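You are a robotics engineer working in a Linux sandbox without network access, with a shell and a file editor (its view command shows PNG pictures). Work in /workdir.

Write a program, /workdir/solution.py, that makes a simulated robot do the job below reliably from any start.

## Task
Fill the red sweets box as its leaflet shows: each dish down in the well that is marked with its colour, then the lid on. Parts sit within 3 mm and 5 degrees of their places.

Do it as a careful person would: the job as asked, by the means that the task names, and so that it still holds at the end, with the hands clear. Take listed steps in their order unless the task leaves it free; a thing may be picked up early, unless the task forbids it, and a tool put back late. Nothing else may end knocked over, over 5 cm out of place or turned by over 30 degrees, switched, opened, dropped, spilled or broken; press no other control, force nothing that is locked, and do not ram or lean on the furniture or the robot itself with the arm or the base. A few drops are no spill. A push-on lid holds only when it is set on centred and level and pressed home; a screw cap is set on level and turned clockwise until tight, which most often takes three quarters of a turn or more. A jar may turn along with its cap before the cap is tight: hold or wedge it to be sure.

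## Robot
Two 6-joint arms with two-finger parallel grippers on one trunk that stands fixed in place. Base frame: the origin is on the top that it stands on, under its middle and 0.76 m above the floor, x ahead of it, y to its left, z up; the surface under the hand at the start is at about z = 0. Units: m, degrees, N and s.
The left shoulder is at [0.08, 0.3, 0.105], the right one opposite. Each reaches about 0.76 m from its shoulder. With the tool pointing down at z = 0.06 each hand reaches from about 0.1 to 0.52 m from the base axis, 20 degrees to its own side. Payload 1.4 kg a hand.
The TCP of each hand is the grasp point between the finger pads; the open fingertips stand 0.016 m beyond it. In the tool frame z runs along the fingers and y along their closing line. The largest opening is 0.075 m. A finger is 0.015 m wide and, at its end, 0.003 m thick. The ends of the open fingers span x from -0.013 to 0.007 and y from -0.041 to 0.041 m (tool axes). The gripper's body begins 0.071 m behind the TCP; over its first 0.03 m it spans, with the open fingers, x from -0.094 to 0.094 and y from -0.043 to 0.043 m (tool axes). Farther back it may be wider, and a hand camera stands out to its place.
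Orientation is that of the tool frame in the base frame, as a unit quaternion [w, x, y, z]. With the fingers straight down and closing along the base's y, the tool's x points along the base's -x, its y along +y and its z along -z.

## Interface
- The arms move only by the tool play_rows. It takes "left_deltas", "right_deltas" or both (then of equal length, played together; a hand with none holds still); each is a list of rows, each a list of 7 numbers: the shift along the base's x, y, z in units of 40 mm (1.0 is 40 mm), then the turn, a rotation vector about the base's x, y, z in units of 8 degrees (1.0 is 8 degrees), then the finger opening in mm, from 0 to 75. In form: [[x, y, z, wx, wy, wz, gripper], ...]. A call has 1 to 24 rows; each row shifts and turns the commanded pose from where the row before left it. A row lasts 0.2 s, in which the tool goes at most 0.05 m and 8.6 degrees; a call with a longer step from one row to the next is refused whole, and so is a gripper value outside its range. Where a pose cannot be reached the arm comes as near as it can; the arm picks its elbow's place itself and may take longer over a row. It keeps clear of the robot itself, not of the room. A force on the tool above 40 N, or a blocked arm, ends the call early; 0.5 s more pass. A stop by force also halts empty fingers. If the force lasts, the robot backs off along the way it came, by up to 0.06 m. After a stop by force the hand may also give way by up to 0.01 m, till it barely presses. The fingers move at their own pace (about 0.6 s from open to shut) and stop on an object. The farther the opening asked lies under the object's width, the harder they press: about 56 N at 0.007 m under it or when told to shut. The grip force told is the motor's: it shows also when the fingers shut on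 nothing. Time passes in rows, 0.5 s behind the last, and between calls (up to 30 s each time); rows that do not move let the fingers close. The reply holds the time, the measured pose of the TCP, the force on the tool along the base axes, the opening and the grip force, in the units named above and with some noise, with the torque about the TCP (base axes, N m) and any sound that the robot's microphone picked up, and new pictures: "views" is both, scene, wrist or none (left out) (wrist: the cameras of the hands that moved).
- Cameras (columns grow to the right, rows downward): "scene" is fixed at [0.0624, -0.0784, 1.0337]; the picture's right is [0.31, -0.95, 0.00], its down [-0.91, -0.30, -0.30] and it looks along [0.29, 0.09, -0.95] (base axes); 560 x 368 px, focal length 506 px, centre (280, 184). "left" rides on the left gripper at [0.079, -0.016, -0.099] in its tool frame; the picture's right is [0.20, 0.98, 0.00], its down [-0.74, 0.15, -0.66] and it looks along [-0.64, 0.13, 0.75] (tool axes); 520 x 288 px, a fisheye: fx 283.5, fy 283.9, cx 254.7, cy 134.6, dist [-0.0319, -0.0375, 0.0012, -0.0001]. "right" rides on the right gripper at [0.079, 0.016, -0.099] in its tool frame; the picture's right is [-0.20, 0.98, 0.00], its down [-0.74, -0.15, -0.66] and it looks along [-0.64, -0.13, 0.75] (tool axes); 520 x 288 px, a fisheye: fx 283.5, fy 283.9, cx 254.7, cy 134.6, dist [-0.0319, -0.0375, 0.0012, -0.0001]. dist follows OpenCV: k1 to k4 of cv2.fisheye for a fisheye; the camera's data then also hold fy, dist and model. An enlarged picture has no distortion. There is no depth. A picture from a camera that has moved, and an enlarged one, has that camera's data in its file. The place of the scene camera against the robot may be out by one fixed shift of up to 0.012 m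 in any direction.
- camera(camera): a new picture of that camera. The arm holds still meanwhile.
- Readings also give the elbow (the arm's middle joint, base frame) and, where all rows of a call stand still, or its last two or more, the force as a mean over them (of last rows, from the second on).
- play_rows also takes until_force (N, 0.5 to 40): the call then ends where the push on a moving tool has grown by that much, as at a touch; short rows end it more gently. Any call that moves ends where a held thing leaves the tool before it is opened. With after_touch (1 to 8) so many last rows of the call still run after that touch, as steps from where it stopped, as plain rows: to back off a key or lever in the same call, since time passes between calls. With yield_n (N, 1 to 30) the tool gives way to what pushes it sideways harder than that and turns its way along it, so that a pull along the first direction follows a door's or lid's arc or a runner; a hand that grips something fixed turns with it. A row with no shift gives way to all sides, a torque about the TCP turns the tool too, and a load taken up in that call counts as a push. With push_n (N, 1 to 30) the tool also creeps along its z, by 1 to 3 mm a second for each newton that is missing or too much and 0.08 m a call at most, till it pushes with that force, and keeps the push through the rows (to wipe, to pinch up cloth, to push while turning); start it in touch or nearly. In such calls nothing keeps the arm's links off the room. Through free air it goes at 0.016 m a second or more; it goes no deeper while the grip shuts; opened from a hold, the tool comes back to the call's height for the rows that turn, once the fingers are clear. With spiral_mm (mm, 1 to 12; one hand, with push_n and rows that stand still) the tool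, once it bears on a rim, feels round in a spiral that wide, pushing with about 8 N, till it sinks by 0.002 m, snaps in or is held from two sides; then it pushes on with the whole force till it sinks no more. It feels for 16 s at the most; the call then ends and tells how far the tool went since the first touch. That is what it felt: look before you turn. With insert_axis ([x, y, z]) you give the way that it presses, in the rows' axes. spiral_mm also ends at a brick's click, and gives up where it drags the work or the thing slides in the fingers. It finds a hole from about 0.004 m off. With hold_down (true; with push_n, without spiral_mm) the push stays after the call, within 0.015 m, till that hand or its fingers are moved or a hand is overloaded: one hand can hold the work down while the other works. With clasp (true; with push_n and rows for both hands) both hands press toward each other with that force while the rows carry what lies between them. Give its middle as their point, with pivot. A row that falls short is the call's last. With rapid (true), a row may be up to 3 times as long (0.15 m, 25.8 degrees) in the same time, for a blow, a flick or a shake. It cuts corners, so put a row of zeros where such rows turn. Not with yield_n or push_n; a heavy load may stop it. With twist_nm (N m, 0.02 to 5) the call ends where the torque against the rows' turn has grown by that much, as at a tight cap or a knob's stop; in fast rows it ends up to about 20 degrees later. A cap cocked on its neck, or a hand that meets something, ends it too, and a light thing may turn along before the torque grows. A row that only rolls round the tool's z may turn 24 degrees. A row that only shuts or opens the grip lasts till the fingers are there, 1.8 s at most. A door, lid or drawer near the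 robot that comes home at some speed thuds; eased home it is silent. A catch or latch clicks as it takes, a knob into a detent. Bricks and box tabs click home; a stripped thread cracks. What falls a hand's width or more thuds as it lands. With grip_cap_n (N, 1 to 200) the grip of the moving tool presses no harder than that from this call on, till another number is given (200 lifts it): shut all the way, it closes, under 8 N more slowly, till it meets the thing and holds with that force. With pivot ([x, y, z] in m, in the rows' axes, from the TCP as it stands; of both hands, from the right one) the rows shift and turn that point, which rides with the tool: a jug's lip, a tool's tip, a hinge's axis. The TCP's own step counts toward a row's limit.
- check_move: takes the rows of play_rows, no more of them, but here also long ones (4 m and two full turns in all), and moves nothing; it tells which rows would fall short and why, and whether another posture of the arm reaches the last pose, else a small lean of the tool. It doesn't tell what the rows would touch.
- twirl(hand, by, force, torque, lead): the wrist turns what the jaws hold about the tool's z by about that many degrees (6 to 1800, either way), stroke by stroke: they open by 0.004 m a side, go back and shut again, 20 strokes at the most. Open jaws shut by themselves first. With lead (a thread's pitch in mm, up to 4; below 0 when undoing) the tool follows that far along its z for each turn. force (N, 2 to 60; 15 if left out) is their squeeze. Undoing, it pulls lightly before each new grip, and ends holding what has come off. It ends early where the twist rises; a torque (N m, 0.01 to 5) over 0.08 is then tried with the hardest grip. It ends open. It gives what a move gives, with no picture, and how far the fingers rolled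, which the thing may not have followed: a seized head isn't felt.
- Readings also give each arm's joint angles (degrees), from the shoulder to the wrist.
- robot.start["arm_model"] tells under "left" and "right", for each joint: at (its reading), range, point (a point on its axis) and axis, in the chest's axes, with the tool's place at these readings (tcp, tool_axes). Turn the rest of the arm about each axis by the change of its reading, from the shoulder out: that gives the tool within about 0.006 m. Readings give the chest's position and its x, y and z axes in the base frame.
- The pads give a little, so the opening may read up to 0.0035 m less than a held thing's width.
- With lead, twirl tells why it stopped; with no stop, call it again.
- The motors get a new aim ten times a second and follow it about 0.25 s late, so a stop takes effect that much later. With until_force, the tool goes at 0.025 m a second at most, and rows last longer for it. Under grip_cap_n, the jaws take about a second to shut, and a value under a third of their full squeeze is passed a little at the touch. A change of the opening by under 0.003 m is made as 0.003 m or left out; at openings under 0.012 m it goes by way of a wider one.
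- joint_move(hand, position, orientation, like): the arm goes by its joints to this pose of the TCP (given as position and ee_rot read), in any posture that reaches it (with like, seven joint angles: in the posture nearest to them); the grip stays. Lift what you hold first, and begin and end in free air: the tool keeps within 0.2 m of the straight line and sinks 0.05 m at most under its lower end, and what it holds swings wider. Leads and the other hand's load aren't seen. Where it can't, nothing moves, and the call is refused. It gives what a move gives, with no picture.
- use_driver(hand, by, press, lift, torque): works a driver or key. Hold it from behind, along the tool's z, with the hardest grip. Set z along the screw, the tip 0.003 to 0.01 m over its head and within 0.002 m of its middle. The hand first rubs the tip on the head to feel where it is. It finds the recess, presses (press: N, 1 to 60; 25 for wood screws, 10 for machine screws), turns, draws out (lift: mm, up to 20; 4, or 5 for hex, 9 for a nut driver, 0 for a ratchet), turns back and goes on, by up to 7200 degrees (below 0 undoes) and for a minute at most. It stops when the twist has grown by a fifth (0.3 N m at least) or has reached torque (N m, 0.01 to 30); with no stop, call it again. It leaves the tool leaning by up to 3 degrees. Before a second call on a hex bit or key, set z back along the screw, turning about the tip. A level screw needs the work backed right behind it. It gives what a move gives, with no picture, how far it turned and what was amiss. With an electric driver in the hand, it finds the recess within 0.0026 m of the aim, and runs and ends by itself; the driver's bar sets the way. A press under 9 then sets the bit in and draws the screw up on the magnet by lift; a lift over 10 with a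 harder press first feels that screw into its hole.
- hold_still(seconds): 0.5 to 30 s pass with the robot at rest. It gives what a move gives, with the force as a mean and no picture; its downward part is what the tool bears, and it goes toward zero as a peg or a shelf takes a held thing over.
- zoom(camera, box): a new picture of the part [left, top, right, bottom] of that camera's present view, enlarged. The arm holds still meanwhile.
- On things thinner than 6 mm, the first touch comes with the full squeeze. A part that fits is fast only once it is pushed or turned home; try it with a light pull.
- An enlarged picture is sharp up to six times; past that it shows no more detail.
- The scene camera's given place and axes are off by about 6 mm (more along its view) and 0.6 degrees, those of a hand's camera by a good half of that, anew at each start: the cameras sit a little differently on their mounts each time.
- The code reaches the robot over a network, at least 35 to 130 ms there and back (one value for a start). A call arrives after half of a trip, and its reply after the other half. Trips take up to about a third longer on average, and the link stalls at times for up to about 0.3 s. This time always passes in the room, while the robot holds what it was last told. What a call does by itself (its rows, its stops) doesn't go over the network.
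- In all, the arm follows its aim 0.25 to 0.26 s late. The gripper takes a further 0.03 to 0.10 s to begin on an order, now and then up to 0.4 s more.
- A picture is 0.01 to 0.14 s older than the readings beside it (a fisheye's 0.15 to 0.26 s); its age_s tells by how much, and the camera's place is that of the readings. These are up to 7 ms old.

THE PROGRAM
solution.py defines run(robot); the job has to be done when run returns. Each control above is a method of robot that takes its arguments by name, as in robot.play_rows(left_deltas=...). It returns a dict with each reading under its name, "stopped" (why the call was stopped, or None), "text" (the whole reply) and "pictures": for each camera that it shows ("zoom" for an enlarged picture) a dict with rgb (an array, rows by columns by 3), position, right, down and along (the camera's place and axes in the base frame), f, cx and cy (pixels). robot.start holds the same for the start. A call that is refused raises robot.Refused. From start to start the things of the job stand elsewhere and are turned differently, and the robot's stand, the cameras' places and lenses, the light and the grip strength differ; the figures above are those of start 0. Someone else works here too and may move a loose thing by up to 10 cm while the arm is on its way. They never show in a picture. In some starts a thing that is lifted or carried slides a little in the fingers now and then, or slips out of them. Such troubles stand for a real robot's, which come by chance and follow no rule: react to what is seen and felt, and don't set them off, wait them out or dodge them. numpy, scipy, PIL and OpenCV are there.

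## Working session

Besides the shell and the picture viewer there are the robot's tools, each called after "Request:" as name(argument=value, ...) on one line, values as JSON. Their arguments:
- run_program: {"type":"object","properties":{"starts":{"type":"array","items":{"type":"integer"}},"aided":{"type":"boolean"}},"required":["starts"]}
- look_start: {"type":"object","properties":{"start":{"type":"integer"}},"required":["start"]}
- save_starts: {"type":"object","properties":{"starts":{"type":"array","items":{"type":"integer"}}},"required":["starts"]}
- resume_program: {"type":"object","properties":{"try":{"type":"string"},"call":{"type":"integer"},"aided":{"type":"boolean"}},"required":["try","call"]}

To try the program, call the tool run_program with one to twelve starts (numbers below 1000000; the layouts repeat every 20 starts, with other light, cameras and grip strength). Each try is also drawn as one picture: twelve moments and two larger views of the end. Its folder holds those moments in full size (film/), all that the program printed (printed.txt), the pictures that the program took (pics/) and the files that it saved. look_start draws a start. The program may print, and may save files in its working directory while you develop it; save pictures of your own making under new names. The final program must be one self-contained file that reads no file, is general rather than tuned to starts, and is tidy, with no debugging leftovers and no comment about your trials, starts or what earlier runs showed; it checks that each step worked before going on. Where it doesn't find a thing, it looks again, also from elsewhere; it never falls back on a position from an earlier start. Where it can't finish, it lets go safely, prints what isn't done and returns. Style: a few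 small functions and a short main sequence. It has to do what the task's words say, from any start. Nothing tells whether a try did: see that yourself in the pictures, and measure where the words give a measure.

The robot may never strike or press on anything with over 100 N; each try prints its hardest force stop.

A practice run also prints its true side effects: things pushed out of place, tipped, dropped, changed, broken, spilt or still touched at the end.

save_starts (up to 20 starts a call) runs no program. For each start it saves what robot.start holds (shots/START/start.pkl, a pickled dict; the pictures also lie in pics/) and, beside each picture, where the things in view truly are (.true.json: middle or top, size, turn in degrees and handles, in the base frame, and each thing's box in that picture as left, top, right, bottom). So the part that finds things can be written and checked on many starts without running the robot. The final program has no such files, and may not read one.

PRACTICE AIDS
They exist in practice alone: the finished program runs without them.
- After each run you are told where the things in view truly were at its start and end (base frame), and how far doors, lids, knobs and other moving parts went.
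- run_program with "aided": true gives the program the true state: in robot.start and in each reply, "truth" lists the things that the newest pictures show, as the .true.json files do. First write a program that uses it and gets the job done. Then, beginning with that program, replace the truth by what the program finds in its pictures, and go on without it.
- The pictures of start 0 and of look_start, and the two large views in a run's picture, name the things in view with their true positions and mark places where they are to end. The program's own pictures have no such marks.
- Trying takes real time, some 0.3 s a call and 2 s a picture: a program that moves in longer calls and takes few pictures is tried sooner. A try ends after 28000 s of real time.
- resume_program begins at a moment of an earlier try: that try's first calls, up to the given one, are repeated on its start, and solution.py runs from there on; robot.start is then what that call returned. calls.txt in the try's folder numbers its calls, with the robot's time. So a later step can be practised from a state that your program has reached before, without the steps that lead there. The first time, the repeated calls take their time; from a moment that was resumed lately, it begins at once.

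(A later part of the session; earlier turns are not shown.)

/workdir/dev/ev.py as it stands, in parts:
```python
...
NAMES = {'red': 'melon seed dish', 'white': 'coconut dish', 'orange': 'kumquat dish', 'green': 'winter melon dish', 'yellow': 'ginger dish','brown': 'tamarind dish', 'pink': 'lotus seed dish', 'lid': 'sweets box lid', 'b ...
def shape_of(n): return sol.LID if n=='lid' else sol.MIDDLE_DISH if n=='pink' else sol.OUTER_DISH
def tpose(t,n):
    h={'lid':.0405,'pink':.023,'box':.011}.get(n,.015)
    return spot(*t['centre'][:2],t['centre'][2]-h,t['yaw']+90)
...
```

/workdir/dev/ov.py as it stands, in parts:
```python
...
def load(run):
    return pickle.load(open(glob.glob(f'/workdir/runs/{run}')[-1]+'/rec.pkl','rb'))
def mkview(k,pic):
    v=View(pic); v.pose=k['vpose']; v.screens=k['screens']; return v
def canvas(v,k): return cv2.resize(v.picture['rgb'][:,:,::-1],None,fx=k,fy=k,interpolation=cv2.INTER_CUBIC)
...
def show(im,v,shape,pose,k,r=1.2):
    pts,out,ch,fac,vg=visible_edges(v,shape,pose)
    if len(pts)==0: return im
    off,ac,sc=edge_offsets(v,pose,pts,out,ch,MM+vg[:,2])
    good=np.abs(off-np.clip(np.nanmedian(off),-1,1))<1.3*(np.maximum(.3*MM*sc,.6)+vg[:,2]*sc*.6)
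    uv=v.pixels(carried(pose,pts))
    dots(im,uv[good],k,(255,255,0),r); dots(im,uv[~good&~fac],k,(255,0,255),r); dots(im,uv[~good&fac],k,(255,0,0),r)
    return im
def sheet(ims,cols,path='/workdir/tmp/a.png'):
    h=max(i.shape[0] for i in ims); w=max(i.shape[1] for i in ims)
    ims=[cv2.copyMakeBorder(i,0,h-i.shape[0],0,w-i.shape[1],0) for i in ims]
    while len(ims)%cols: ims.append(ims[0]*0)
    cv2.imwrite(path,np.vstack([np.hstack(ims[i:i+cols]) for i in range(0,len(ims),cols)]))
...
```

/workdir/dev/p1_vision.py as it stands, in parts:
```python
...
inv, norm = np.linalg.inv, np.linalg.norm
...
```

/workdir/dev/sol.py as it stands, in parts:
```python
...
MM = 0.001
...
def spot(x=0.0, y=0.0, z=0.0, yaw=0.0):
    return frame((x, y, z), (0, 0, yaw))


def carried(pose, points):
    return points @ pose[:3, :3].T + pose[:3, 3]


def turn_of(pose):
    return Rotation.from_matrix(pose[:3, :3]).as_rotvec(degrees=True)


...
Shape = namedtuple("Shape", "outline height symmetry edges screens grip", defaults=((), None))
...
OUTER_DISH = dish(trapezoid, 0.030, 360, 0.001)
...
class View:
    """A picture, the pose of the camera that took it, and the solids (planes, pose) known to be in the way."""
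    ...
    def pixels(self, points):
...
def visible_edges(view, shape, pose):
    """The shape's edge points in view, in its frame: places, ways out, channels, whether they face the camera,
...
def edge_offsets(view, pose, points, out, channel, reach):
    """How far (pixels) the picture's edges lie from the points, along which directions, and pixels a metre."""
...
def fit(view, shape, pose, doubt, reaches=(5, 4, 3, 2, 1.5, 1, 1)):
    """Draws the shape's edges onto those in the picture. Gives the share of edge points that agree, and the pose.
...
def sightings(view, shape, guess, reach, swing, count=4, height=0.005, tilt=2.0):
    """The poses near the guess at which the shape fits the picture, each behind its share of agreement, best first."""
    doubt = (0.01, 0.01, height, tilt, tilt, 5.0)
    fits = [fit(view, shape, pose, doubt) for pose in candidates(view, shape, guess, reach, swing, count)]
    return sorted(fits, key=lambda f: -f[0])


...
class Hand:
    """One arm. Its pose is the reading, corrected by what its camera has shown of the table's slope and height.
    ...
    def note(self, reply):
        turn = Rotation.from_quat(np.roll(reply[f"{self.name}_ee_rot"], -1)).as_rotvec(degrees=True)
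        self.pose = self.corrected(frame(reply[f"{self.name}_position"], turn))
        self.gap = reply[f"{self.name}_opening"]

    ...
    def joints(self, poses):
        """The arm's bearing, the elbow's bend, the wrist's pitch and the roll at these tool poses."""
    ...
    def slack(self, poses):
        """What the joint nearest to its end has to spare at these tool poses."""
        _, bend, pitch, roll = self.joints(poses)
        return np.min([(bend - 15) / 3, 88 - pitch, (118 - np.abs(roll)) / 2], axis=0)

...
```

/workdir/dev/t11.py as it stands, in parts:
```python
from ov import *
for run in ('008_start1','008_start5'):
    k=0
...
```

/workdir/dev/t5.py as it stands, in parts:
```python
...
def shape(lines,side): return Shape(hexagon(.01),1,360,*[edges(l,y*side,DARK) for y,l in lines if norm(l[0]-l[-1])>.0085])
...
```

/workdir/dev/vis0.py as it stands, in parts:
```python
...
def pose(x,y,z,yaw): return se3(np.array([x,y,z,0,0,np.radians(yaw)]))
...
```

```bash
cd /workdir; awk '/> bring white/{c++} c>=1 && c<=4' runs/010_start4/log.txt | cut -c1-270
```

```text
[44 52s] > bring white
  [46 52s] < plan left direct=True grasp yaw -90 lean -20 goal (64.3,0.0,12.0 yaw 0.0 tilt 0.0,0.0)
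  [47 56s] left 16 rows d [-218.4   41.    11.3] [-4.2 -8.3 -0.7] -> [167.2 101.4 105.3] F [0.3, -1.4, 0.8] gap 0.0684  
  [48 56s] sight white True (173.1,101.1,0.1 yaw 57.6 tilt -0.7,1.1) shares 0.99  ([0.169, 0.092, 0.015], 58.0, 0)
  [48 56s] > pick_up 
    [48 56s] > steer 
      [49 56s] sight white True (172.8,101.0,0.8 yaw 57.6 tilt -1.0,1.3) shares 0.99  ([0.169, 0.092, 0.015], 58.0, 0)
      [50 59s] left 2 rows d [  1.6   3.8 -41.3] [-1.4 -0.4 -1.1] -> [169.  105.4  64.3] F [-0.8, -0.5, 0.2] gap 0.0684 {'until_force': 15} 
      [51 59s] sight white True (173.0,100.6,-1.3 yaw 57.9 tilt 0.1,0.1) shares 0.99  ([0.169, 0.092, 0.015], 58.0, 0)
    [52 61s] left 2 rows d [  0.1  -2.4 -32.2] [1.5 0.8 0.2] -> [168.  103.4  32.4] F [0.0, -0.4, -0.2] gap 0.0684 {'until_force': 12} 
    [53 62s] left 3 rows d [0. 0. 0.] [0. 0. 0.] -> [167.8 103.2  32.5] F [-0.2, -0.8, 1.1] gap 0.0555  
    [54 63s] left 3 rows d [ 0.   0.  71.3] [0. 0. 0.] -> [167.1 104.5 103.3] F [0.3, 0.8, -2.2] gap 0.0555  
    [55 63s] sight white True (171.8,101.4,70.6 yaw 57.6 tilt 0.0,-0.2) shares 0.98  ([0.168, 0.093, 0.086], 58.0, 0)
  [55 63s] > lower_into_box 
    [56 67s] left 17 rows d [253.1 -93.6  -0.6] [ -2.5   1.  -57.5] -> [420.6  10.8 102.4] F [-1.2, 1.0, -1.4] gap 0.0555  
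    [57 67s] sight white False (420.5,5.3,69.7 yaw 0.4 tilt 0.2,-0.2) shares 0.84 0.84 0.84 0.84 0.83 0.83 0.74 0.70 0.88 0.68 0.81  ([0.419, -0.001, 0.085], 0.0, 1)
    [57 67s] ! SETBACK lower_into_box it is not seen in the hand
  [57 67s] ! SETBACK bring it is not seen in the hand
[58 68s] left 1 rows d [0.  0.  0.3] [-0. -0.  0.] -> [420.8  10.8 102.9] F [0.5, -1.0, 0.0] gap 0.0555  
[58 68s] > set_down 
  [59 71s] left 11 rows d [ -0.6 144.8  -0.2] [-0.7  0.3 -0.4] -> [420.  155.9 102.1] F [1.2, -0.1, -0.7] gap 0.0555  
  [60 71s] sight white False (419.6,150.2,69.4 yaw -0.2 tilt -0.2,0.2) shares 0.98 0.98 0.98 0.97 0.98 0.98 0.98 0.98 0.83 0.74 0.70  ([0.42, 0.147, 0.083], 0.0, 1)
  [61 75s] left 3 rows d [ -0.1  -0.1 -74.4] [ 0.2 -0.2 -0. ] -> [418.5 155.8  33.6] F [-0.8, -0.4, -1.6] gap 0.0555 {'until_force': 8} stopped in row 3 (left hand): the force on the tool changed by as much as was asked; the commanded pose now lies on the row's line, as
  [62 77s] left 3 rows d [0. 0. 0.] [0. 0. 0.] -> [419.4 154.6  33.7] F [0.4, -0.1, 0.2] gap 0.0654  
  [63 78s] left 2 rows d [ 0.  0. 50.] [ 0. -0. -0.] -> [417.6 155.5  83. ] F [-1.0, 0.2, -1.4] gap 0.0654  
[64 79s] left 3 rows d [0. 0. 0.] [0. 0. 0.] -> [417.8 155.5  83.3] F [-0.3, 0.0, -0.7] gap 0.0749  
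[65 80s] left 2 rows d [ 0.  0. 50.] [-0. -0.  0.] -> [417.9 157.6 135.6] F [-2.5, 0.8, -1.2] gap 0.0749  
[65 80s] > bring white
  [66 80s] < plan left direct=True grasp yaw -90 lean -20 goal (64.3,0.0,12.0 yaw 0.0 tilt 0.0,0.0)
  [67 81s] left 2 rows d [  1.7  -2.8 -32.3] [-0.3 -0.4  0.3] -> [421.8 153.9 103.4] F [1.4, 0.0, 0.1] gap 0.068  
  [68 81s] sight white True (417.6,149.9,-1.9 yaw -0.2 tilt -0.0,-0.0) shares 1.00  ([0.418, 0.148, 0.015], 0.0, 0)
  [68 81s] > pick_up 
    [68 81s] > steer 
      [69 81s] sight white True (417.5,149.8,-1.4 yaw -0.2 tilt -0.1,0.1) shares 1.00  ([0.418, 0.148, 0.015], 0.0, 0)
      [70 84s] left 2 rows d [ -4.2   0.7 -41.5] [-0.1  0.3  0. ] -> [416.9 153.7  62.3] F [1.6, 0.1, 0.8] gap 0.068 {'until_force': 15} 
      [71 84s] sight white True (417.5,150.3,-1.8 yaw -0.4 tilt -0.4,0.5) shares 0.97  ([0.418, 0.148, 0.015], 0.0, 0)
    [72 86s] left 2 rows d [  0.9   1.4 -30.8] [-0.3  0.3 -0.2] -> [419.8 155.9  30.1] F [-2.0, 1.5, 0.2] gap 0.068 {'until_force': 12} 
    [73 87s] left 3 rows d [0. 0. 0.] [0. 0. 0.] -> [419.1 154.9  30.3] F [-0.8, -0.2, -0.9] gap 0.0555  
    [74 88s] left 3 rows d [ 0.   0.  71.8] [ 0. -0. -0.] -> [419.2 153.6  99.5] F [-0.6, 0.5, -1.9] gap 0.0555  
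    [75 88s] sight white True (418.4,159.1,67.6 yaw -0.8 tilt -1.3,1.9) shares 0.96 0.96 0.96 0.96 0.96 0.96 0.96 0.91 0.83 0.89 0.78  ([0.419, 0.147, 0.084], 0.0, 0)
  [75 88s] > lower_into_box 
    [76 90s] left 11 rows d [   0.7 -154.4    2.3] [ 2.  -2.2  0.7] -> [417.4  75.8 104.3] F [-0.3, 0.6, -0.8] gap 0.0  stopped in row 7 (left hand): the held thing left the tool; the commanded pose is now the measured one stopped in row 7 (left hand): the held thing le
    [76 90s] ! SETBACK lower_into_box it slipped out of the fingers
  [76 90s] ! SETBACK bring it slipped out of the fingers
[77 91s] left 1 rows d [0. 0. 0.] [0. 0. 0.] -> [417.4  75.5 104.5] F [-0.5, 0.2, -0.3] gap 0.0  
[78 92s] left 3 rows d [0. 0. 0.] [0. 0. 0.] -> [417.4  75.4 104.5] F [-0.3, -1.3, -0.2] gap 0.0099  
[79 93s] left 2 rows d [ 0.  0. 50.] [ 0. -0.  0.] -> [416.3  76.5 153.8] F [-2.0, 0.9, -1.6] gap 0.0099  
[79 93s] > bring white
  [80 93s] < plan left direct=True grasp yaw -90 lean -30 goal (64.3,0.0,12.0 yaw 0.0 tilt 0.0,0.0)
  [81 95s] left 2 rows d [  1.   10.3 -29.4] [-9.8  0.6 -0.4] -> [418.4  87.1 122.2] F [0.5, 0.1, 0.3] gap 0.0684  
  [82 95s] sight white False (417.2,81.1,22.0 yaw -0.5 tilt 0.0,0.0) shares 0.42 0.47 0.46 0.73 0.43 0.70 0.70 0.78 0.71 0.69 0.60  ([0.424, 0.113, 0.023], 5.0, 9)
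  [82 95s] > sight_fallen 
    [82 95s] sight white False (466.2,36.9,-1.8 yaw 9.3 tilt 14.3,-0.2) shares 0.64 0.65 0.59 0.50 0.51  ([0.424, 0.113, 0.023], 5.0, 9)
  [82 95s] ! SETBACK bring it is not where it was
[82 95s] > bring white
    [83 103s] left 24 rows d [-242.8  376.1   20.3] [  8.2  19.8 146.1] -> [176.8 462.2 145.2] F [-1.4, -1.2, -0.4] gap 0.0684  
    [84 104s] left 4 rows d [-55.6 -13.2   0. ] [-2.2  1.2 13.3] -> [121.6 448.9 145.1] F [0.5, 1.8, 0.6] gap 0.0684  
  [93 104s] < survey box(355.8,5.4,0.3 yaw 0.0 tilt 0.1,-0.3) white(316.0,62.8,0.0 yaw 120.1 tilt 0.0,0.0) orange(292.1,210.4,0.0 yaw -16.8 tilt 0.0,0.0) green(171.4,313.4,0.0 yaw -3.1 tilt 0.0,0.0) yellow(448.3,374.6,0.0 yaw 5.6 tilt 0.0,0.0) brown(333.2,362.8,0.0 yaw 
  [94 104s] < plan left direct=True grasp yaw -90 lean -30 goal (64.3,0.0,12.0 yaw 0.0 tilt 0.0,0.0)
  [95 114s] left 24 rows d [ 172.2 -353.7  -17.6] [ 22.3 -14.6 -36.7] -> [290.5  94.6 127.8] F [-0.1, 1.0, -0.2] gap 0.0684  
  [96 116s] left 3 rows d [ 17.2 -35.4 -25.1] [ 1.4 -2.3 -3.7] -> [308.4  58.8 103.9] F [0.4, -0.3, 0.1] gap 0.0684  
  [97 116s] sight white False (316.0,62.8,0.0 yaw 120.1 tilt 0.0,0.0) shares 0.66 0.66 0.59 0.44 0.39 0.00 0.69 0.66 0.51 0.45 0.24  ([0.424, 0.113, 0.023], 5.0, 9)
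  [97 116s] > sight_fallen 
    [97 116s] sight white True (343.2,140.9,54.8 yaw 59.3 tilt -9.2,-15.5) shares 0.70 0.71 0.57 0.60 0.64  ([0.424, 0.113, 0.023], 5.0, 9)
  [99 116s] < plan left direct=True grasp yaw -90 lean -30 goal (64.3,0.0,12.0 yaw 0.0 tilt 0.0,0.0)
  [100 122s] left 13 rows d [21.8 80.7 50.9] [ 11.9  -8.5 -61.4] -> [331.2 140.4 153.3] F [-0.2, 0.0, -0.8] gap 0.0684  
  [101 122s] sight white False (343.2,140.9,54.8 yaw 59.3 tilt -9.2,-15.5) shares 0.26 0.52 0.41 0.35 0.51 0.55 0.51 0.50 0.53 0.45 0.44  ([0.424, 0.113, 0.023], 5.0, 9)
  [101 122s] > sight_fallen 
    [101 122s] sight white True (375.5,127.8,31.3 yaw -2.4 tilt -11.2,-10.8) shares 0.95  ([0.424, 0.113, 0.023], 5.0, 9)
  [102 122s] < plan left direct=True grasp yaw -90 lean -30 goal (64.3,0.0,12.0 yaw 0.0 tilt 0.0,0.0)
  [103 127s] left 11 rows d [ 39.3  -1.  -21.8] [ -5.9   3.2 -62. ] -> [370.6 140.2 131.1] F [-1.7, -0.8, 0.0] gap 0.0684  
  [104 127s] sight white True (388.1,13.2,56.8 yaw -65.2 tilt 4.7,-15.3) shares 0.37 0.38 0.51 0.26 0.40 0.69 0.64 0.60 0.62 0.50 0.42  ([0.424, 0.113, 0.023], 5.0, 9)
  [106 127s] < plan right direct=True grasp yaw 90 lean -30 goal (64.3,0.0,12.0 yaw 0.0 tilt 0.0,0.0)
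  [106 127s] > study_box right
    [107 133s] left 24 rows d [-236.3  345.5   11.4] [  0.1  30.8 164. ] -> [132.6 485.3 141.4] F [-1.1, -1.3, -0.4] gap 0.0684  
    [108 134s] left 2 rows d [-14.3 -35.7   0. ] [ 0. -0.  0.] -> [120.1 451.2 142.7] F [0.9, 1.6, 0.1] gap 0.0684  
    [109 140s] right 24 rows d [151.1 323.7  -0.5] [-2.7 -6.4 91.8] -> [ 271.1 -127.   139.3] F [-0.7, -1.3, -0.3] gap 0.0749  
    [110 141s] right 6 rows d [39.8 85.2  0. ] [ 1.1 -1.7 24.2] -> [311.3 -42.7 140.3] F [-1.2, -1.9, -0.9] gap 0.0749  
    [111 141s] sight box True (351.4,-14.0,-3.5 yaw 0.4 tilt -1.6,2.6) shares 0.33 1.00 1.00 0.65 1.00  ([0.355, 0.0, 0.011], 0.0, 0)
  [111 141s] < study_box (None, array([-0.7, -3. ,  0. ]), 0.7, array([  85.5,   19.1, -104.4]), array([-13.6,  20.4,   0. ]), [60, 0, 180, 120, -60, -120, 0])
  [112 141s] < plan right direct=True grasp yaw 90 lean -20 goal (64.3,0.0,12.0 yaw 0.0 tilt 0.0,0.0)
  [113 145s] right 10 rows d [67.  60.3 15.1] [ -5.9 -18.2 -19. ] -> [376.5  18.3 153.6] F [-1.3, -2.3, -1.8] gap 0.068  
  [114 145s] sight white True (406.6,80.0,46.1 yaw -10.9 tilt -8.8,-12.5) shares 0.30 0.35 0.57 0.49 0.53 0.77 0.49 0.53 0.40 0.62 0.46  ([0.424, 0.113, 0.023], 5.0, 9)
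  [114 145s] ! SETBACK bring the hand does not get above it
```

```bash
cd /workdir/dev; python3 - <<'E'
from ov import *
ims=[]
for run,ns in (('010_start1',(103,108)),('010_start4',(57,82,101,114))):
    rec=load(run)
    for n in ns:
        for name,a,pic in rec:
            if name=='sight' and a['n']==n: v=mkview(a,pic); im=canvas(v,1); show(im,v,Shape(*a['shape']),a['pose'],1,.9)
        cv2.putText(im,str(n),(5,20),0,.7,(0,255,255),2); ims.append(im)
sheet(ims,3)
E
```

```text
(no output)
```

View /workdir/tmp/a.png

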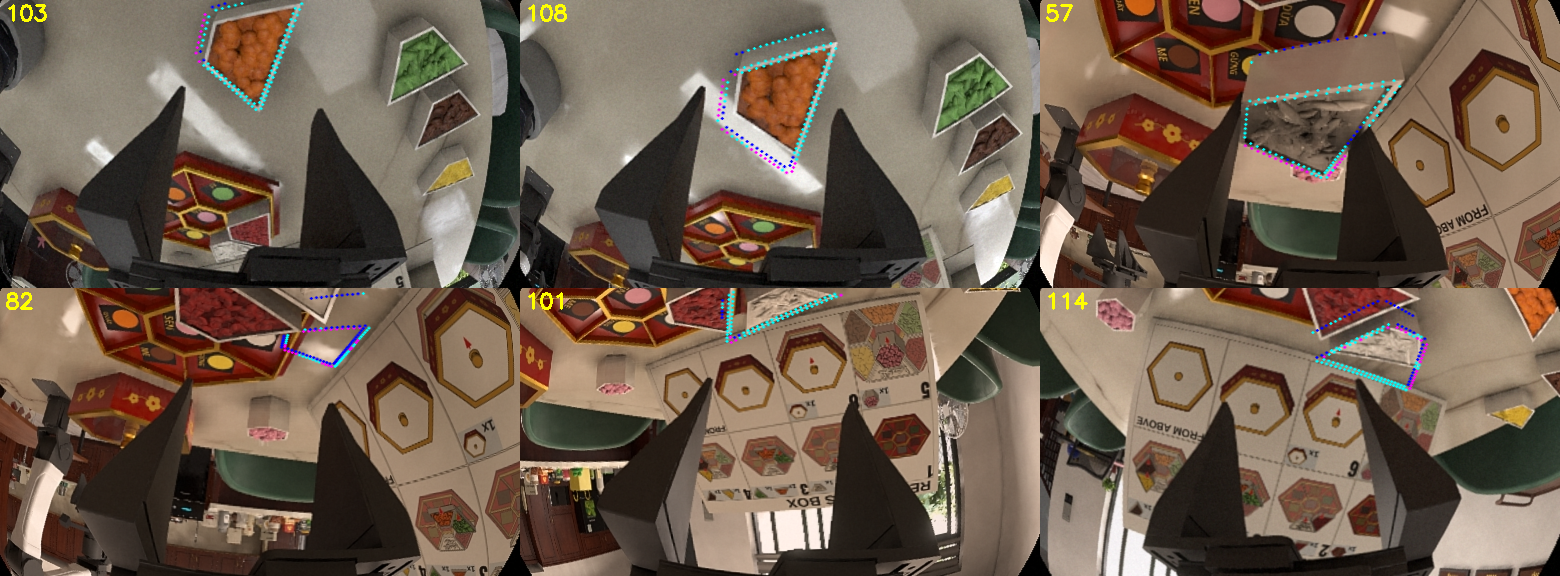

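```bash
cd /workdir; awk '/> bring yellow/{c++} c==1' runs/010_start5/log.txt | sed -n '/lower_into/,/SETBACK bring/p' | grep -v "sight yellow" | cut -c1-215 | sed 's/shares.*REL/REL/; s/F \[.*gap [0-9.]*//' ; awk '/> bring pink/{c++} c==1' runs/010_start5/log.txt | grep -E "sight|bring|plan" | cut -c1-215
```

```text
  [144 157s] > lower_into_box 
    [145 163s] left 24 rows d [ -81.1 -377.     2.9] [  5.7  -0.1 -45.4] -> [378.8 -41.4 108. ]   
    [146 164s] left 2 rows d [ -0.4 -21.9   0. ] [ 0.3 -0.1 -2.2] -> [378.5 -62.5 107.2]   
    [147 164s] sight box True (351.4,-6.3,1.8 yaw -2.4 tilt 0.7,0.9) REL (-2.6,-2.8,57.3 yaw -0.0 tilt 0.7,-3.4) ([0.355, 0.0, 0.011], 0.0, 0)
    [148 165s] left 1 rows d [ 5.  -2.6  0.6] [ 2.7  2.2 -0. ] -> [378.6 -62.8 107.6]    left hand out of reach, approached as far as the arm can: row 1 (row 1: joint 4 at its end (1 is
    [148 165s] > steer 
      [149 165s] sight box True (351.5,-6.2,1.8 yaw -2.5 tilt 0.7,0.8) REL (-1.7,-2.7,57.8 yaw 0.0 tilt 1.3,-4.6) ([0.355, 0.0, 0.011], 0.0, 0)
      [150 166s] left 1 rows d [  4.7  -2.  -21.9] [ 3.4  3.2 -0.1] -> [379.4 -62.2 101.5]  {'until_force': 15}  left hand out of reach, approached as far as the arm can: row 1 (row 1:
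      [151 166s] sight box True (352.0,-5.7,1.5 yaw -2.3 tilt 0.7,0.8) REL (-2.1,-2.2,51.8 yaw -0.6 tilt 1.9,-4.1) ([0.355, 0.0, 0.011], 0.0, 0)
      [152 167s] left 1 rows d [  4.7  -2.2 -15.9] [2.8 3.5 0.5] -> [380.1 -60.6  97.2]  {'until_force': 15}  left hand out of reach, approached as far as the arm can: row 1 (row 1: joi
      [153 167s] sight box True (352.2,-5.9,1.4 yaw -2.4 tilt 0.6,0.8) REL (-3.2,-0.9,47.5 yaw -0.4 tilt 1.8,-4.1) ([0.355, 0.0, 0.011], 0.0, 0)
      [154 168s] left 1 rows d [  4.2  -3.9 -11.6] [2.8 3.5 0.3] -> [380.2 -60.5  95.6]  {'until_force': 15}  left hand out of reach, approached as far as the arm can: row 1 (row 1: joi
      [155 168s] sight box True (352.2,-6.0,1.6 yaw -2.4 tilt 0.6,0.8) REL (-3.3,-0.8,45.7 yaw -0.3 tilt 1.8,-4.2) ([0.355, 0.0, 0.011], 0.0, 0)
      [156 170s] left 1 rows d [ 4.1 -4.1 -9.8] [2.9 3.5 0.2] -> [381.1 -59.8  94.3]  {'until_force': 15}  left hand out of reach, approached as far as the arm can: row 1 (row 1: joint 4
      [157 170s] sight box True (352.3,-5.9,1.4 yaw -2.4 tilt 0.6,0.8) REL (-3.6,0.3,44.5 yaw -0.7 tilt 1.9,-4.2) ([0.355, 0.0, 0.011], 0.0, 0)
      [158 171s] left 1 rows d [ 3.4 -4.8 -8.6] [2.9 3.6 0.6] -> [381.  -59.7  91.4]  {'until_force': 15}  left hand out of reach, approached as far as the arm can: row 1 (row 1: joint 
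      [159 171s] sight box True (351.9,-6.0,1.2 yaw -2.4 tilt 0.6,1.0) REL (-3.5,0.6,41.8 yaw -0.7 tilt 2.5,-4.9) ([0.355, 0.0, 0.011], 0.0, 0)
      [160 172s] left 1 rows d [ 3.6 -5.2 -5.9] [3.2 4.5 0.6] -> [380.8 -59.3  89.6]    left hand out of reach, approached as far as the arm can: row 1 (row 1: joint 4 at its end (1 is 
      [161 172s] sight box True (352.2,-6.2,2.0 yaw -2.3 tilt 0.7,0.8) REL (-4.1,0.9,39.2 yaw -0.7 tilt 2.9,-5.5) ([0.355, 0.0, 0.011], 0.0, 0)
      [162 173s] left 1 rows d [ 4.  -6.  -3.3] [3.5 5.1 0.6] -> [381.2 -59.3  90.3]    left hand out of reach, approached as far as the arm can: row 1 (row 1: joint 4 at its end (1 is 
      [163 173s] sight box True (352.0,-5.5,1.6 yaw -2.4 tilt 0.7,0.9) REL (-3.0,1.0,40.3 yaw -0.6 tilt 3.1,-6.1) ([0.355, 0.0, 0.011], 0.0, 0)
    [163 173s] > steer 
      [164 173s] sight box True (352.0,-5.5,1.5 yaw -2.4 tilt 0.7,0.9) REL (-2.7,1.2,40.5 yaw -0.6 tilt 3.6,-6.8) ([0.355, 0.0, 0.011], 0.0, 0)
      [165 175s] left 1 rows d [  3.4  -5.2 -25.6] [4.4 6.3 0.5] -> [381.1 -58.7  86.8]  {'until_force': 15}  left hand out of reach, approached as far as the arm can: row 1 (row 1: joi
      [166 175s] sight box True (352.2,-6.0,1.9 yaw -2.4 tilt 0.6,0.9) REL (-3.8,1.4,36.7 yaw -1.0 tilt 3.5,-6.6) ([0.355, 0.0, 0.011], 0.0, 0)
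      [167 176s] left 1 rows d [  3.7  -6.2 -21.8] [4.2 6.1 0.9] -> [380.8 -57.9  84.5]  {'until_force': 15}  left hand out of reach, approached as far as the arm can: row 1 (row 1: joi
      [168 176s] sight box True (352.3,-6.1,1.8 yaw -2.4 tilt 0.6,0.9) REL (-4.7,1.5,34.5 yaw -1.0 tilt 3.5,-6.8) ([0.355, 0.0, 0.011], 0.0, 0)
      [169 177s] left 1 rows d [  4.1  -7.2 -19.6] [4.5 6.2 0.8] -> [381.3 -58.5  83.9]  {'until_force': 15}  left hand out of reach, approached as far as the arm can: row 1 (row 1: joi
      [170 177s] sight box True (352.5,-5.8,1.2 yaw -2.4 tilt 0.8,1.0) REL (-4.0,1.2,34.9 yaw -0.9 tilt 3.4,-6.9) ([0.355, 0.0, 0.011], 0.0, 0)
      [171 178s] left 1 rows d [  4.   -6.4 -20.1] [4.6 6.2 0.8] -> [380.8 -57.6  80.4]  {'until_force': 15}  left hand out of reach, approached as far as the arm can: row 1 (row 1: join
      [172 178s] sight box True (352.1,-6.1,1.8 yaw -2.5 tilt 0.6,0.8) REL (-5.0,2.0,30.5 yaw -0.8 tilt 3.5,-6.6) ([0.355, 0.0, 0.011], 0.0, 0)
      [173 179s] left 1 rows d [  3.8  -7.6 -15.6] [4.3 6.1 0.7] -> [380.9 -58.   79.9]  {'until_force': 15}  left hand out of reach, approached as far as the arm can: row 1 (row 1: joi
      [174 179s] sight box True (352.1,-6.1,1.7 yaw -2.3 tilt 0.7,0.8) REL (-4.6,1.5,30.2 yaw -1.2 tilt 3.2,-6.6) ([0.355, 0.0, 0.011], 0.0, 0)
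      [175 180s] left 1 rows d [  3.9  -7.1 -15.4] [4.4 5.9 1.1] -> [380.5 -57.6  77.9]  {'until_force': 15}  left hand out of reach, approached as far as the arm can: row 1 (row 1: joi
      [176 180s] sight box True (352.4,-6.1,1.8 yaw -2.3 tilt 0.6,0.8) REL (-5.0,1.1,27.8 yaw -1.2 tilt 3.2,-6.8) ([0.355, 0.0, 0.011], 0.0, 0)
      [177 182s] left 1 rows d [  4.6  -7.4 -13. ] [4.6 5.9 1.1] -> [380.8 -57.6  77.5]  {'until_force': 15}  left hand out of reach, approached as far as the arm can: row 1 (row 1: join
      [178 182s] sight box True (352.6,-5.9,1.0 yaw -2.3 tilt 0.6,0.8) REL (-4.8,1.1,28.3 yaw -1.2 tilt 3.2,-6.9) ([0.355, 0.0, 0.011], 0.0, 0)
      [179 183s] left 1 rows d [  4.5  -7.3 -13.5] [4.7 6.  1. ] -> [381.3 -58.5  75. ]  {'until_force': 15}  left hand out of reach, approached as far as the arm can: row 1 (row 1: jo
      [179 183s] ! SETBACK steer the hand does not get to its place
    [179 183s] ! SETBACK lower_into_box the hand does not get to its place
  [179 183s] ! SETBACK bring the hand does not get to its place
[242 253s] > bring pink
  [243 253s] < plan right direct=True grasp yaw 30 lean -10 goal (0.0,0.0,12.0 yaw 0.0 tilt 0.0,0.0)
    [248 269s] sight box True (356.8,6.0,5.9 yaw -0.2 tilt 0.1,-1.9) shares 0.42 0.97 0.65 0.58 0.55  ([0.355, 0.0, 0.011], 0.0, 0)
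  [249 269s] < plan right direct=True grasp yaw -90 lean 10 goal (0.0,0.0,12.0 yaw -120.0 tilt 0.0,0.0)
  [251 275s] sight pink True (470.3,-165.0,-4.0 yaw 9.7 tilt -0.3,0.0) shares 0.57 1.00 0.63 1.00 0.67  ([0.47, -0.165, 0.023], 10.0, 0)
      [252 275s] sight pink True (470.2,-165.0,-4.2 yaw 9.8 tilt -0.3,0.2) shares 1.00  ([0.47, -0.165, 0.023], 10.0, 0)
      [254 278s] sight pink True (469.8,-162.6,-4.1 yaw 9.9 tilt -0.4,0.1) shares 0.95  ([0.47, -0.165, 0.023], 10.0, 0)
      [256 278s] sight pink True (470.0,-162.4,-3.6 yaw 10.0 tilt -0.5,-0.1) shares 0.95  ([0.47, -0.165, 0.023], 10.0, 0)
    [260 284s] sight pink True (470.0,-162.9,70.1 yaw 10.2 tilt -0.6,0.3) shares 0.80 0.80 0.80 0.64 0.80  ([0.471, -0.165, 0.097], 10.0, 0)
    [263 292s] sight pink True (351.3,6.4,68.3 yaw -121.0 tilt -0.4,-0.5) shares 0.90  ([0.354, 0.0, 0.088], 239.0, 1)
    [263 292s] sight box True (352.1,7.3,3.5 yaw 0.2 tilt 0.1,0.2) shares 0.93 REL (-1.1,-0.9,52.8 yaw -121.2 tilt -0.2,-0.4) ([0.355, 0.0, 0.011], 0.0, 0)
      [265 293s] sight pink True (352.5,6.9,72.7 yaw -119.6 tilt -0.1,-0.0) shares 0.90  ([0.355, 0.0, 0.092], 240.0, 1)
      [265 293s] sight box True (352.3,7.4,3.5 yaw 0.3 tilt 0.1,0.2) shares 0.94 REL (-0.0,-0.3,57.2 yaw -119.9 tilt 0.1,-0.1) ([0.355, 0.0, 0.011], 0.0, 0)
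      [267 295s] sight pink True (352.4,7.5,52.6 yaw -119.4 tilt -0.0,-0.2) shares 0.99  ([0.355, 0.001, 0.072], 241.0, 1)
      [267 295s] sight box True (352.3,7.2,2.9 yaw 0.3 tilt 0.1,0.1) shares 0.97 REL (0.1,0.3,37.8 yaw -119.8 tilt 0.1,-0.2) ([0.355, 0.0, 0.011], 0.0, 0)
      [268 295s] sight pink True (352.4,7.5,52.6 yaw -119.4 tilt 0.0,-0.2) shares 0.97  ([0.355, 0.001, 0.072], 241.0, 1)
      [268 295s] sight box True (352.5,7.4,3.4 yaw 0.3 tilt 0.1,0.0) shares 0.97 REL (-0.1,0.2,37.2 yaw -119.7 tilt 0.1,-0.3) ([0.355, 0.0, 0.011], 0.0, 0)
      [270 297s] sight pink True (352.7,6.8,29.9 yaw -119.6 tilt -0.1,0.1) shares 0.99  ([0.355, 0.0, 0.05], 241.0, 1)
      [270 297s] sight box True (352.8,6.8,3.4 yaw 0.1 tilt 0.3,0.0) shares 0.97 REL (-0.1,0.1,14.5 yaw -119.7 tilt 0.0,-0.1) ([0.355, 0.0, 0.011], 0.0, 0)
    [272 299s] sight pink True (352.8,7.5,15.2 yaw -119.6 tilt -0.1,0.1) shares 0.91  ([0.355, 0.001, 0.035], 241.0, 0)
    [272 299s] sight box True (352.6,7.1,3.0 yaw 0.2 tilt 0.3,0.1) shares 0.96 REL (0.2,0.5,0.1 yaw -119.8 tilt 0.1,-0.2) ([0.355, 0.0, 0.011], 0.0, 0)
    [275 301s] sight pink True (353.1,7.3,15.5 yaw -119.7 tilt 0.2,0.9) shares 0.97  ([0.355, 0.001, 0.035], 240.0, 0)
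    [275 301s] sight box True (352.5,6.7,3.2 yaw 0.1 tilt 0.3,-0.1) shares 0.91 REL (0.7,0.7,0.3 yaw -119.8 tilt 0.2,0.6) ([0.355, 0.0, 0.011], 0.0, 0)
[275 301s] < bring ('pink', '(0.3,0.4,0.0 yaw -119.8 tilt 0.0,0.0)')
[275 301s] > bring lid
  [277 301s] < plan right direct=True grasp yaw 30 lean -20 goal (0.0,0.0,12.0 yaw 0.0 tilt 0.0,0.0)
  [279 307s] sight lid True (293.2,-313.4,-0.3 yaw -16.5 tilt -0.1,0.5) shares 1.00  ([0.293, -0.311, 0.041], -16.0, 0)
      [280 307s] sight lid True (293.5,-313.4,-0.7 yaw -16.7 tilt -0.2,0.6) shares 1.00  ([0.293, -0.311, 0.041], -16.0, 0)
      [282 310s] sight lid True (294.2,-312.4,0.1 yaw -16.4 tilt -0.3,0.5) shares 1.00  ([0.293, -0.311, 0.041], -16.0, 0)
    [286 314s] sight lid True (292.3,-312.1,79.6 yaw -16.5 tilt -0.5,1.0) shares 0.98  ([0.291, -0.31, 0.119], -16.0, 1)
    [288 319s] sight lid True (353.6,5.8,79.9 yaw 0.2 tilt 0.3,-0.3) shares 1.00  ([0.354, -0.002, 0.118], 1.0, 1)
    [288 319s] sight box True (352.8,9.0,0.9 yaw -0.0 tilt 0.8,-0.3) shares 0.88 REL (1.2,-2.1,67.0 yaw 0.2 tilt -0.5,0.0) ([0.355, 0.0, 0.011], 0.0, 0)
      [290 321s] sight lid True (352.1,6.6,79.7 yaw -0.1 tilt 0.4,-0.1) shares 0.99  ([0.352, -0.001, 0.117], 0.0, 1)
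      [290 321s] sight box True (353.4,9.2,1.9 yaw -0.2 tilt 0.9,-0.4) shares 0.88 REL (-0.7,-1.3,65.8 yaw 0.1 tilt -0.4,0.3) ([0.355, 0.0, 0.011], 0.0, 0)
      [292 323s] sight lid True (352.4,8.1,50.0 yaw -0.0 tilt 0.9,-0.4) shares 1.00  ([0.353, -0.001, 0.087], 0.0, 1)
      [292 323s] sight box True (352.9,9.0,1.7 yaw -0.2 tilt 0.8,-0.5) shares 0.78 0.78 0.77 0.78 0.77 REL (-0.1,-0.3,36.3 yaw 0.2 tilt 0.1,0.1) ([0.355, 0.0, 0.011], 0.0, 0)
      [293 323s] sight lid True (352.4,8.1,50.0 yaw 0.0 tilt 0.9,-0.5) shares 1.00  ([0.353, -0.001, 0.087], 0.0, 1)
      [293 323s] sight box True (352.9,9.1,1.8 yaw -0.2 tilt 0.9,-0.4) shares 0.78 0.78 0.78 0.53 0.78 REL (-0.1,-0.2,36.2 yaw 0.2 tilt -0.0,-0.1) ([0.355, 0.0, 0.011], 0.0, 0)
      [295 326s] sight lid True (352.5,8.3,29.9 yaw -0.4 tilt 0.8,-0.4) shares 0.99  ([0.353, 0.0, 0.067], 0.0, 1)
      [295 326s] sight box True (352.8,8.6,1.5 yaw -0.1 tilt 0.9,0.0) shares 0.94 REL (-0.4,0.1,16.4 yaw -0.3 tilt -0.0,-0.5) ([0.355, 0.0, 0.011], 0.0, 0)
    [297 327s] sight lid True (353.2,9.7,14.4 yaw -0.4 tilt 0.9,0.3) shares 1.00  ([0.354, 0.001, 0.053], 0.0, 0)
    [297 327s] sight box True (352.8,8.7,1.0 yaw -0.2 tilt 0.9,0.0) shares 0.94 REL (0.4,1.2,1.4 yaw -0.3 tilt 0.0,0.3) ([0.355, 0.0, 0.011], 0.0, 0)
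    [300 331s] sight lid True (352.2,9.8,14.2 yaw -0.5 tilt 0.7,0.5) shares 1.00  ([0.354, 0.001, 0.053], 0.0, 0)
    [300 331s] sight box True (352.1,8.8,1.3 yaw -0.2 tilt 0.5,0.4) shares 0.94 REL (0.0,1.1,0.9 yaw -0.3 tilt 0.2,0.2) ([0.355, 0.0, 0.011], 0.0, 0)
[300 331s] < bring ('lid', '(1.3,1.7,0.0 yaw 0.2 tilt 0.0,0.0)')
```

```bash
cd /workdir; grep -m1 "joint 4 at its end" runs/010_start5/log.txt | cut -c100-900; cd dev; cat > t12.py <<'E'
from ov import *
rec=[r for r in load('010_start5') if r[0]!='sight']
st=rec[0][2]
class R: start=st
print([(j['range']) for j in st['arm_model']['left']['joints']] if 'joints' in st['arm_model']['left'] else st['arm_model']['left'])
H={'left':Hand(R,'left',1),'right':Hand(R,'right',-1)}
for n in (20,30,60,90,140,146,148,160,179,200,230,263,288):
    while rec[n][0]!='play_rows': n+=1
    h='left' if 'left_deltas' in rec[n][1] else 'right'; H[h].note(rec[n][2]); print(n,h,H[h].joints(H[h].pose),rec[n][2][h+'_joint angles'],H[h].slack(H[h].pose).round(1))
E
python3 t12.py
```

```text
, 0.1] gap 0.0683   left hand out of reach, approached as far as the arm can: row 20 (row 20: joint 4 at its end (1 is at the shoulder); short by 0.012 m and 3.0 degrees)
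{'at': [0.26, 24.76, 0.0, 74.42, 80.56, 89.77, 0.32], 'range': [[-148.0, 173.0], [-88.0, 118.0], [0.0, 0.0], [2.0, 175.0], [-88.0, 88.0], [2.0, 178.0], [-118.0, 118.0]], 'point': [[0.06, 0.3, -0.0409], [0.08, 0.2999, 0.0], [0.08, 0.2999, 0.0], [0.1906, 0.2994, 0.2398], [0.442, 0.2982, 0.2599], [0.4818, 0.2981, 0.1861], [0.4425, 0.2981, 0.1506]], 'axis': [[0.0, 0.0, -1.0], [0.0046, 1.0, 0.0], [0.0, 0.0, 0.0], [0.0046, 1.0, 0.0], [0.0046, 1.0, 0.0], [1.0, -0.0046, 0.0046], [-0.0045, 0.004, 1.0]], 'slides': [False, False, False, False, False, False, False], 'tcp': [0.3991, 0.2975, 0.0194], 'tool_axes': [[-1.0, -0.001, -0.0045], [-0.001, 1.0, -0.004], [0.0045, -0.004, -1.0]]}
21 left [-16.4  61.5  69.4 -86.1] [16.4, 32.3, 0.0, 75.4, 69.2, 79.5, -86.1] 15.5
31 left [-37.1  62.4  63.1   5. ] [37.1, 29.3, 0.0, 76.1, 63.1, 91.0, 5.0] 15.8
61 left [-38.3  43.7  69.7 -52. ] [38.3, 38.2, 0.0, 57.6, 69.6, 73.9, -52.0] 9.6
91 left [-57.3  57.9  75.3 -35.5] [57.3, 32.3, 0.0, 71.6, 75.4, 90.0, -35.4] 12.7
141 left [ -8.8  85.6  50.7 -96.6] [8.8, 25.7, 0.0, 99.5, 50.6, 109.3, -96.6] 10.7
146 left [-61.6  29.   87.3 -90.8] [61.6, 50.9, 0.0, 42.9, 87.2, 113.9, -90.8] 0.7
148 left [-61.6  29.1  87.1 -90.8] [61.6, 50.9, 0.0, 42.8, 87.1, 113.9, -90.8] 0.9
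160 left [-61.   29.   87.6 -92. ] [61.0, 52.8, 0.0, 43.2, 87.3, 113.2, -92.0] 0.4
179 left [-60.4  29.5  87.1 -93.5] [60.4, 54.3, 0.0, 43.2, 87.2, 111.6, -93.4] 0.9
200 left [-63.   35.7  81.1 -88.9] [63.1, 48.9, 0.0, 49.2, 81.2, 119.5, -88.9] 6.9
231 left [-53.3  40.7  74.6  20.5] [53.3, 39.6, 0.0, 54.6, 74.6, 92.6, 20.5] 8.6
264 right [56.5 53.8 79.6 94. ] [56.5, 31.2, 0.0, 67.5, 79.6, 101.3, -94.0] 8.4
289 right [ 47.8  53.8  68.  -16.6] [47.8, 23.5, 0.0, 67.8, 67.8, 97.4, 16.6] 12.9
```

```bash
cd /workdir/dev; cat > t13.py <<'E'
from ev import *
import random
random.seed(1)
def feats(v,S,p):
    pts,out,ch,fac,vg=visible_edges(v,S,p)
    if len(pts)<16: return None
    off,ac,sc=edge_offsets(v,p,pts,out,ch,MM+vg[:,2])
    lee=np.abs(np.sum((v.pixels(carried(p,pts+vg))-v.pixels(carried(p,pts)))*ac,axis=1))
    return dict(off=off,fac=fac,lee=lee,sc=sc,pts=pts,out=out,n=len(S.edges))
out=[]
for run in ('010_start1','010_start4','010_start5','008_start1','008_start5'):
    truth={}; last=-9
    for name,a,r in load(run):
        if name!='sight':
            for t in r.get('truth') or []: truth[t['name']]=t
            if name=='zoom':
                v=View(r['pictures']['zoom']); c=v.pose[:3,3]; 
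                # centre of the picture on the table
                T=np.array([t['centre'] for k,t in truth.items() if 'dish' in k and 'lotus' not in k]); Y=np.array([t['yaw']+90 for k,t in truth.items() if 'dish' in k and 'lotus' not in k])
                g=np.mgrid[0:.7:.01,-.6:.6:.01,0:1].reshape(3,-1).T; g=g[norm(v.pixels(g)-np.array(v.rgb.shape[1::-1])/2,axis=1).argmin()]
                for s,p in sightings(v,OUTER_DISH,spot(*g),.14,180,6):
                    good=((norm(T[:,:2]-p[:2,3],axis=1)<.035)&(np.abs((Y-turn_of(p)[2]+180)%360-180)<6)).any()
                    out.append(('zoom',run,0,'',good,s,feats(v,OUTER_DISH,p)))
            continue
        t=truth.get(NAMES[a['name']])
        if not a['ok'] or t is None or (run.startswith('008') and a['n']%4): continue
        v=mkview(a,r); S=Shape(*a['shape']) if a['name']=='box' else shape_of(a['name'])
        if a['name']=='box' and run.startswith('008'): continue
        tp=tpose(t,a['name'])
        if abs(tp[2,3]-a['pose'][2,3])>.009 or norm(tp[:2,3]-a['pose'][:2,3])>.015: continue
        s,p=fit(v,S,a['pose'],(.005,.005,.005,3,3,3)); kind=a['name'] if a['name'] in('box','lid','pink') else 'white' if a['name']=='white' else 'dish'
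        out.append((kind,run,a['n'],a['name'],True,s,feats(v,S,p)))
        if a['n']-last>12 and kind!='box':
            last=a['n']
            for z in (-.02,.02):
                for s2,p2 in sightings(v,S,spot(z=z)@p,.06,60,2,.01,10):
                    if norm(p2[:3,3]-p[:3,3])>.005 and s2>.55: out.append((kind,run,a['n'],a['name'],False,s2,feats(v,S,p2)))
pickle.dump([o for o in out if o[-1]],open('feats.pkl','wb'))
E
time python3 t13.py; cat > t14.py <<'E'
from ov import *
F=pickle.load(open('feats.pkl','rb')); np.set_printoptions(precision=2)
def score(f,tol,sides=False):
    off=f['off']; ok=np.isfinite(off); b=np.clip(np.nanmedian(np.r_[off[ok&~f['fac']],0]),-.4,.4)
    ag=ok&(np.abs(np.nan_to_num(off)-b)<tol+2*f['lee'])
    return ag.sum()/max((ag|~f['fac']).sum(),min(.35*f['n'],80))
for kind in ('zoom','dish','white','pink','lid','box'):
    for tol in (.8,.5,.35,.25):
        t=np.array([score(o[-1],tol) for o in F if o[0]==kind and o[4]]); f=np.array([0]+[score(o[-1],tol) for o in F if o[0]==kind and not o[4]])
        print(kind,tol,len(t),np.percentile(t,[0,2,10,50]),'false',len(f),np.percentile(f,[50,90,98,100]))
E
python3 t14.py
```

```text
zoom 0.8 216 [0.53 0.61 0.69 1.  ] false 601 [0.61 0.81 0.92 1.  ]
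zoom 0.5 216 [0.51 0.6  0.66 1.  ] false 601 [0.56 0.78 0.89 0.99]
zoom 0.35 216 [0.48 0.57 0.62 0.95] false 601 [0.53 0.76 0.85 0.96]
zoom 0.25 216 [0.48 0.52 0.6  0.88] false 601 [0.49 0.72 0.82 0.92]
dish 0.8 185 [0.78 0.8  0.84 0.96] false 195 [0.76 0.85 0.9  1.  ]
dish 0.5 185 [0.74 0.74 0.81 0.95] false 195 [0.73 0.84 0.89 1.  ]
dish 0.35 185 [0.67 0.69 0.79 0.93] false 195 [0.7  0.82 0.88 1.  ]
dish 0.25 185 [0.6  0.63 0.77 0.9 ] false 195 [0.67 0.81 0.88 1.  ]
white 0.8 69 [0.7  0.73 0.86 0.94] false 75 [0.74 0.89 0.91 0.93]
white 0.5 69 [0.67 0.69 0.85 0.92] false 75 [0.71 0.88 0.91 0.92]
white 0.35 69 [0.63 0.69 0.82 0.89] false 75 [0.68 0.86 0.91 0.92]
white 0.25 69 [0.56 0.62 0.78 0.84] false 75 [0.65 0.85 0.89 0.92]
pink 0.8 13 [0.8  0.82 0.9  0.95] false 9 [0.73 0.83 0.89 0.9 ]
pink 0.5 13 [0.79 0.81 0.88 0.93] false 9 [0.63 0.78 0.8  0.81]
pink 0.35 13 [0.79 0.8  0.85 0.9 ] false 9 [0.52 0.7  0.76 0.77]
pink 0.25 13 [0.78 0.79 0.83 0.89] false 9 [0.5  0.68 0.74 0.76]
lid 0.8 15 [0.97 0.97 0.99 1.  ] false 22 [0.68 0.74 0.74 0.74]
lid 0.5 15 [0.96 0.96 0.97 1.  ] false 22 [0.66 0.72 0.74 0.74]
lid 0.35 15 [0.92 0.93 0.95 0.98] false 22 [0.64 0.72 0.74 0.74]
lid 0.25 15 [0.89 0.9  0.91 0.97] false 22 [0.62 0.71 0.72 0.72]
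box 0.8 113 [0.78 0.86 0.89 0.96] false 1 [0. 0. 0. 0.]
box 0.5 113 [0.77 0.78 0.82 0.92] false 1 [0. 0. 0. 0.]
box 0.35 113 [0.71 0.72 0.77 0.85] false 1 [0. 0. 0. 0.]
box 0.25 113 [0.64 0.65 0.69 0.78] false 1 [0. 0. 0. 0.]
real	1m43.081s
user	1m41.635s
sys	0m1.229s
```

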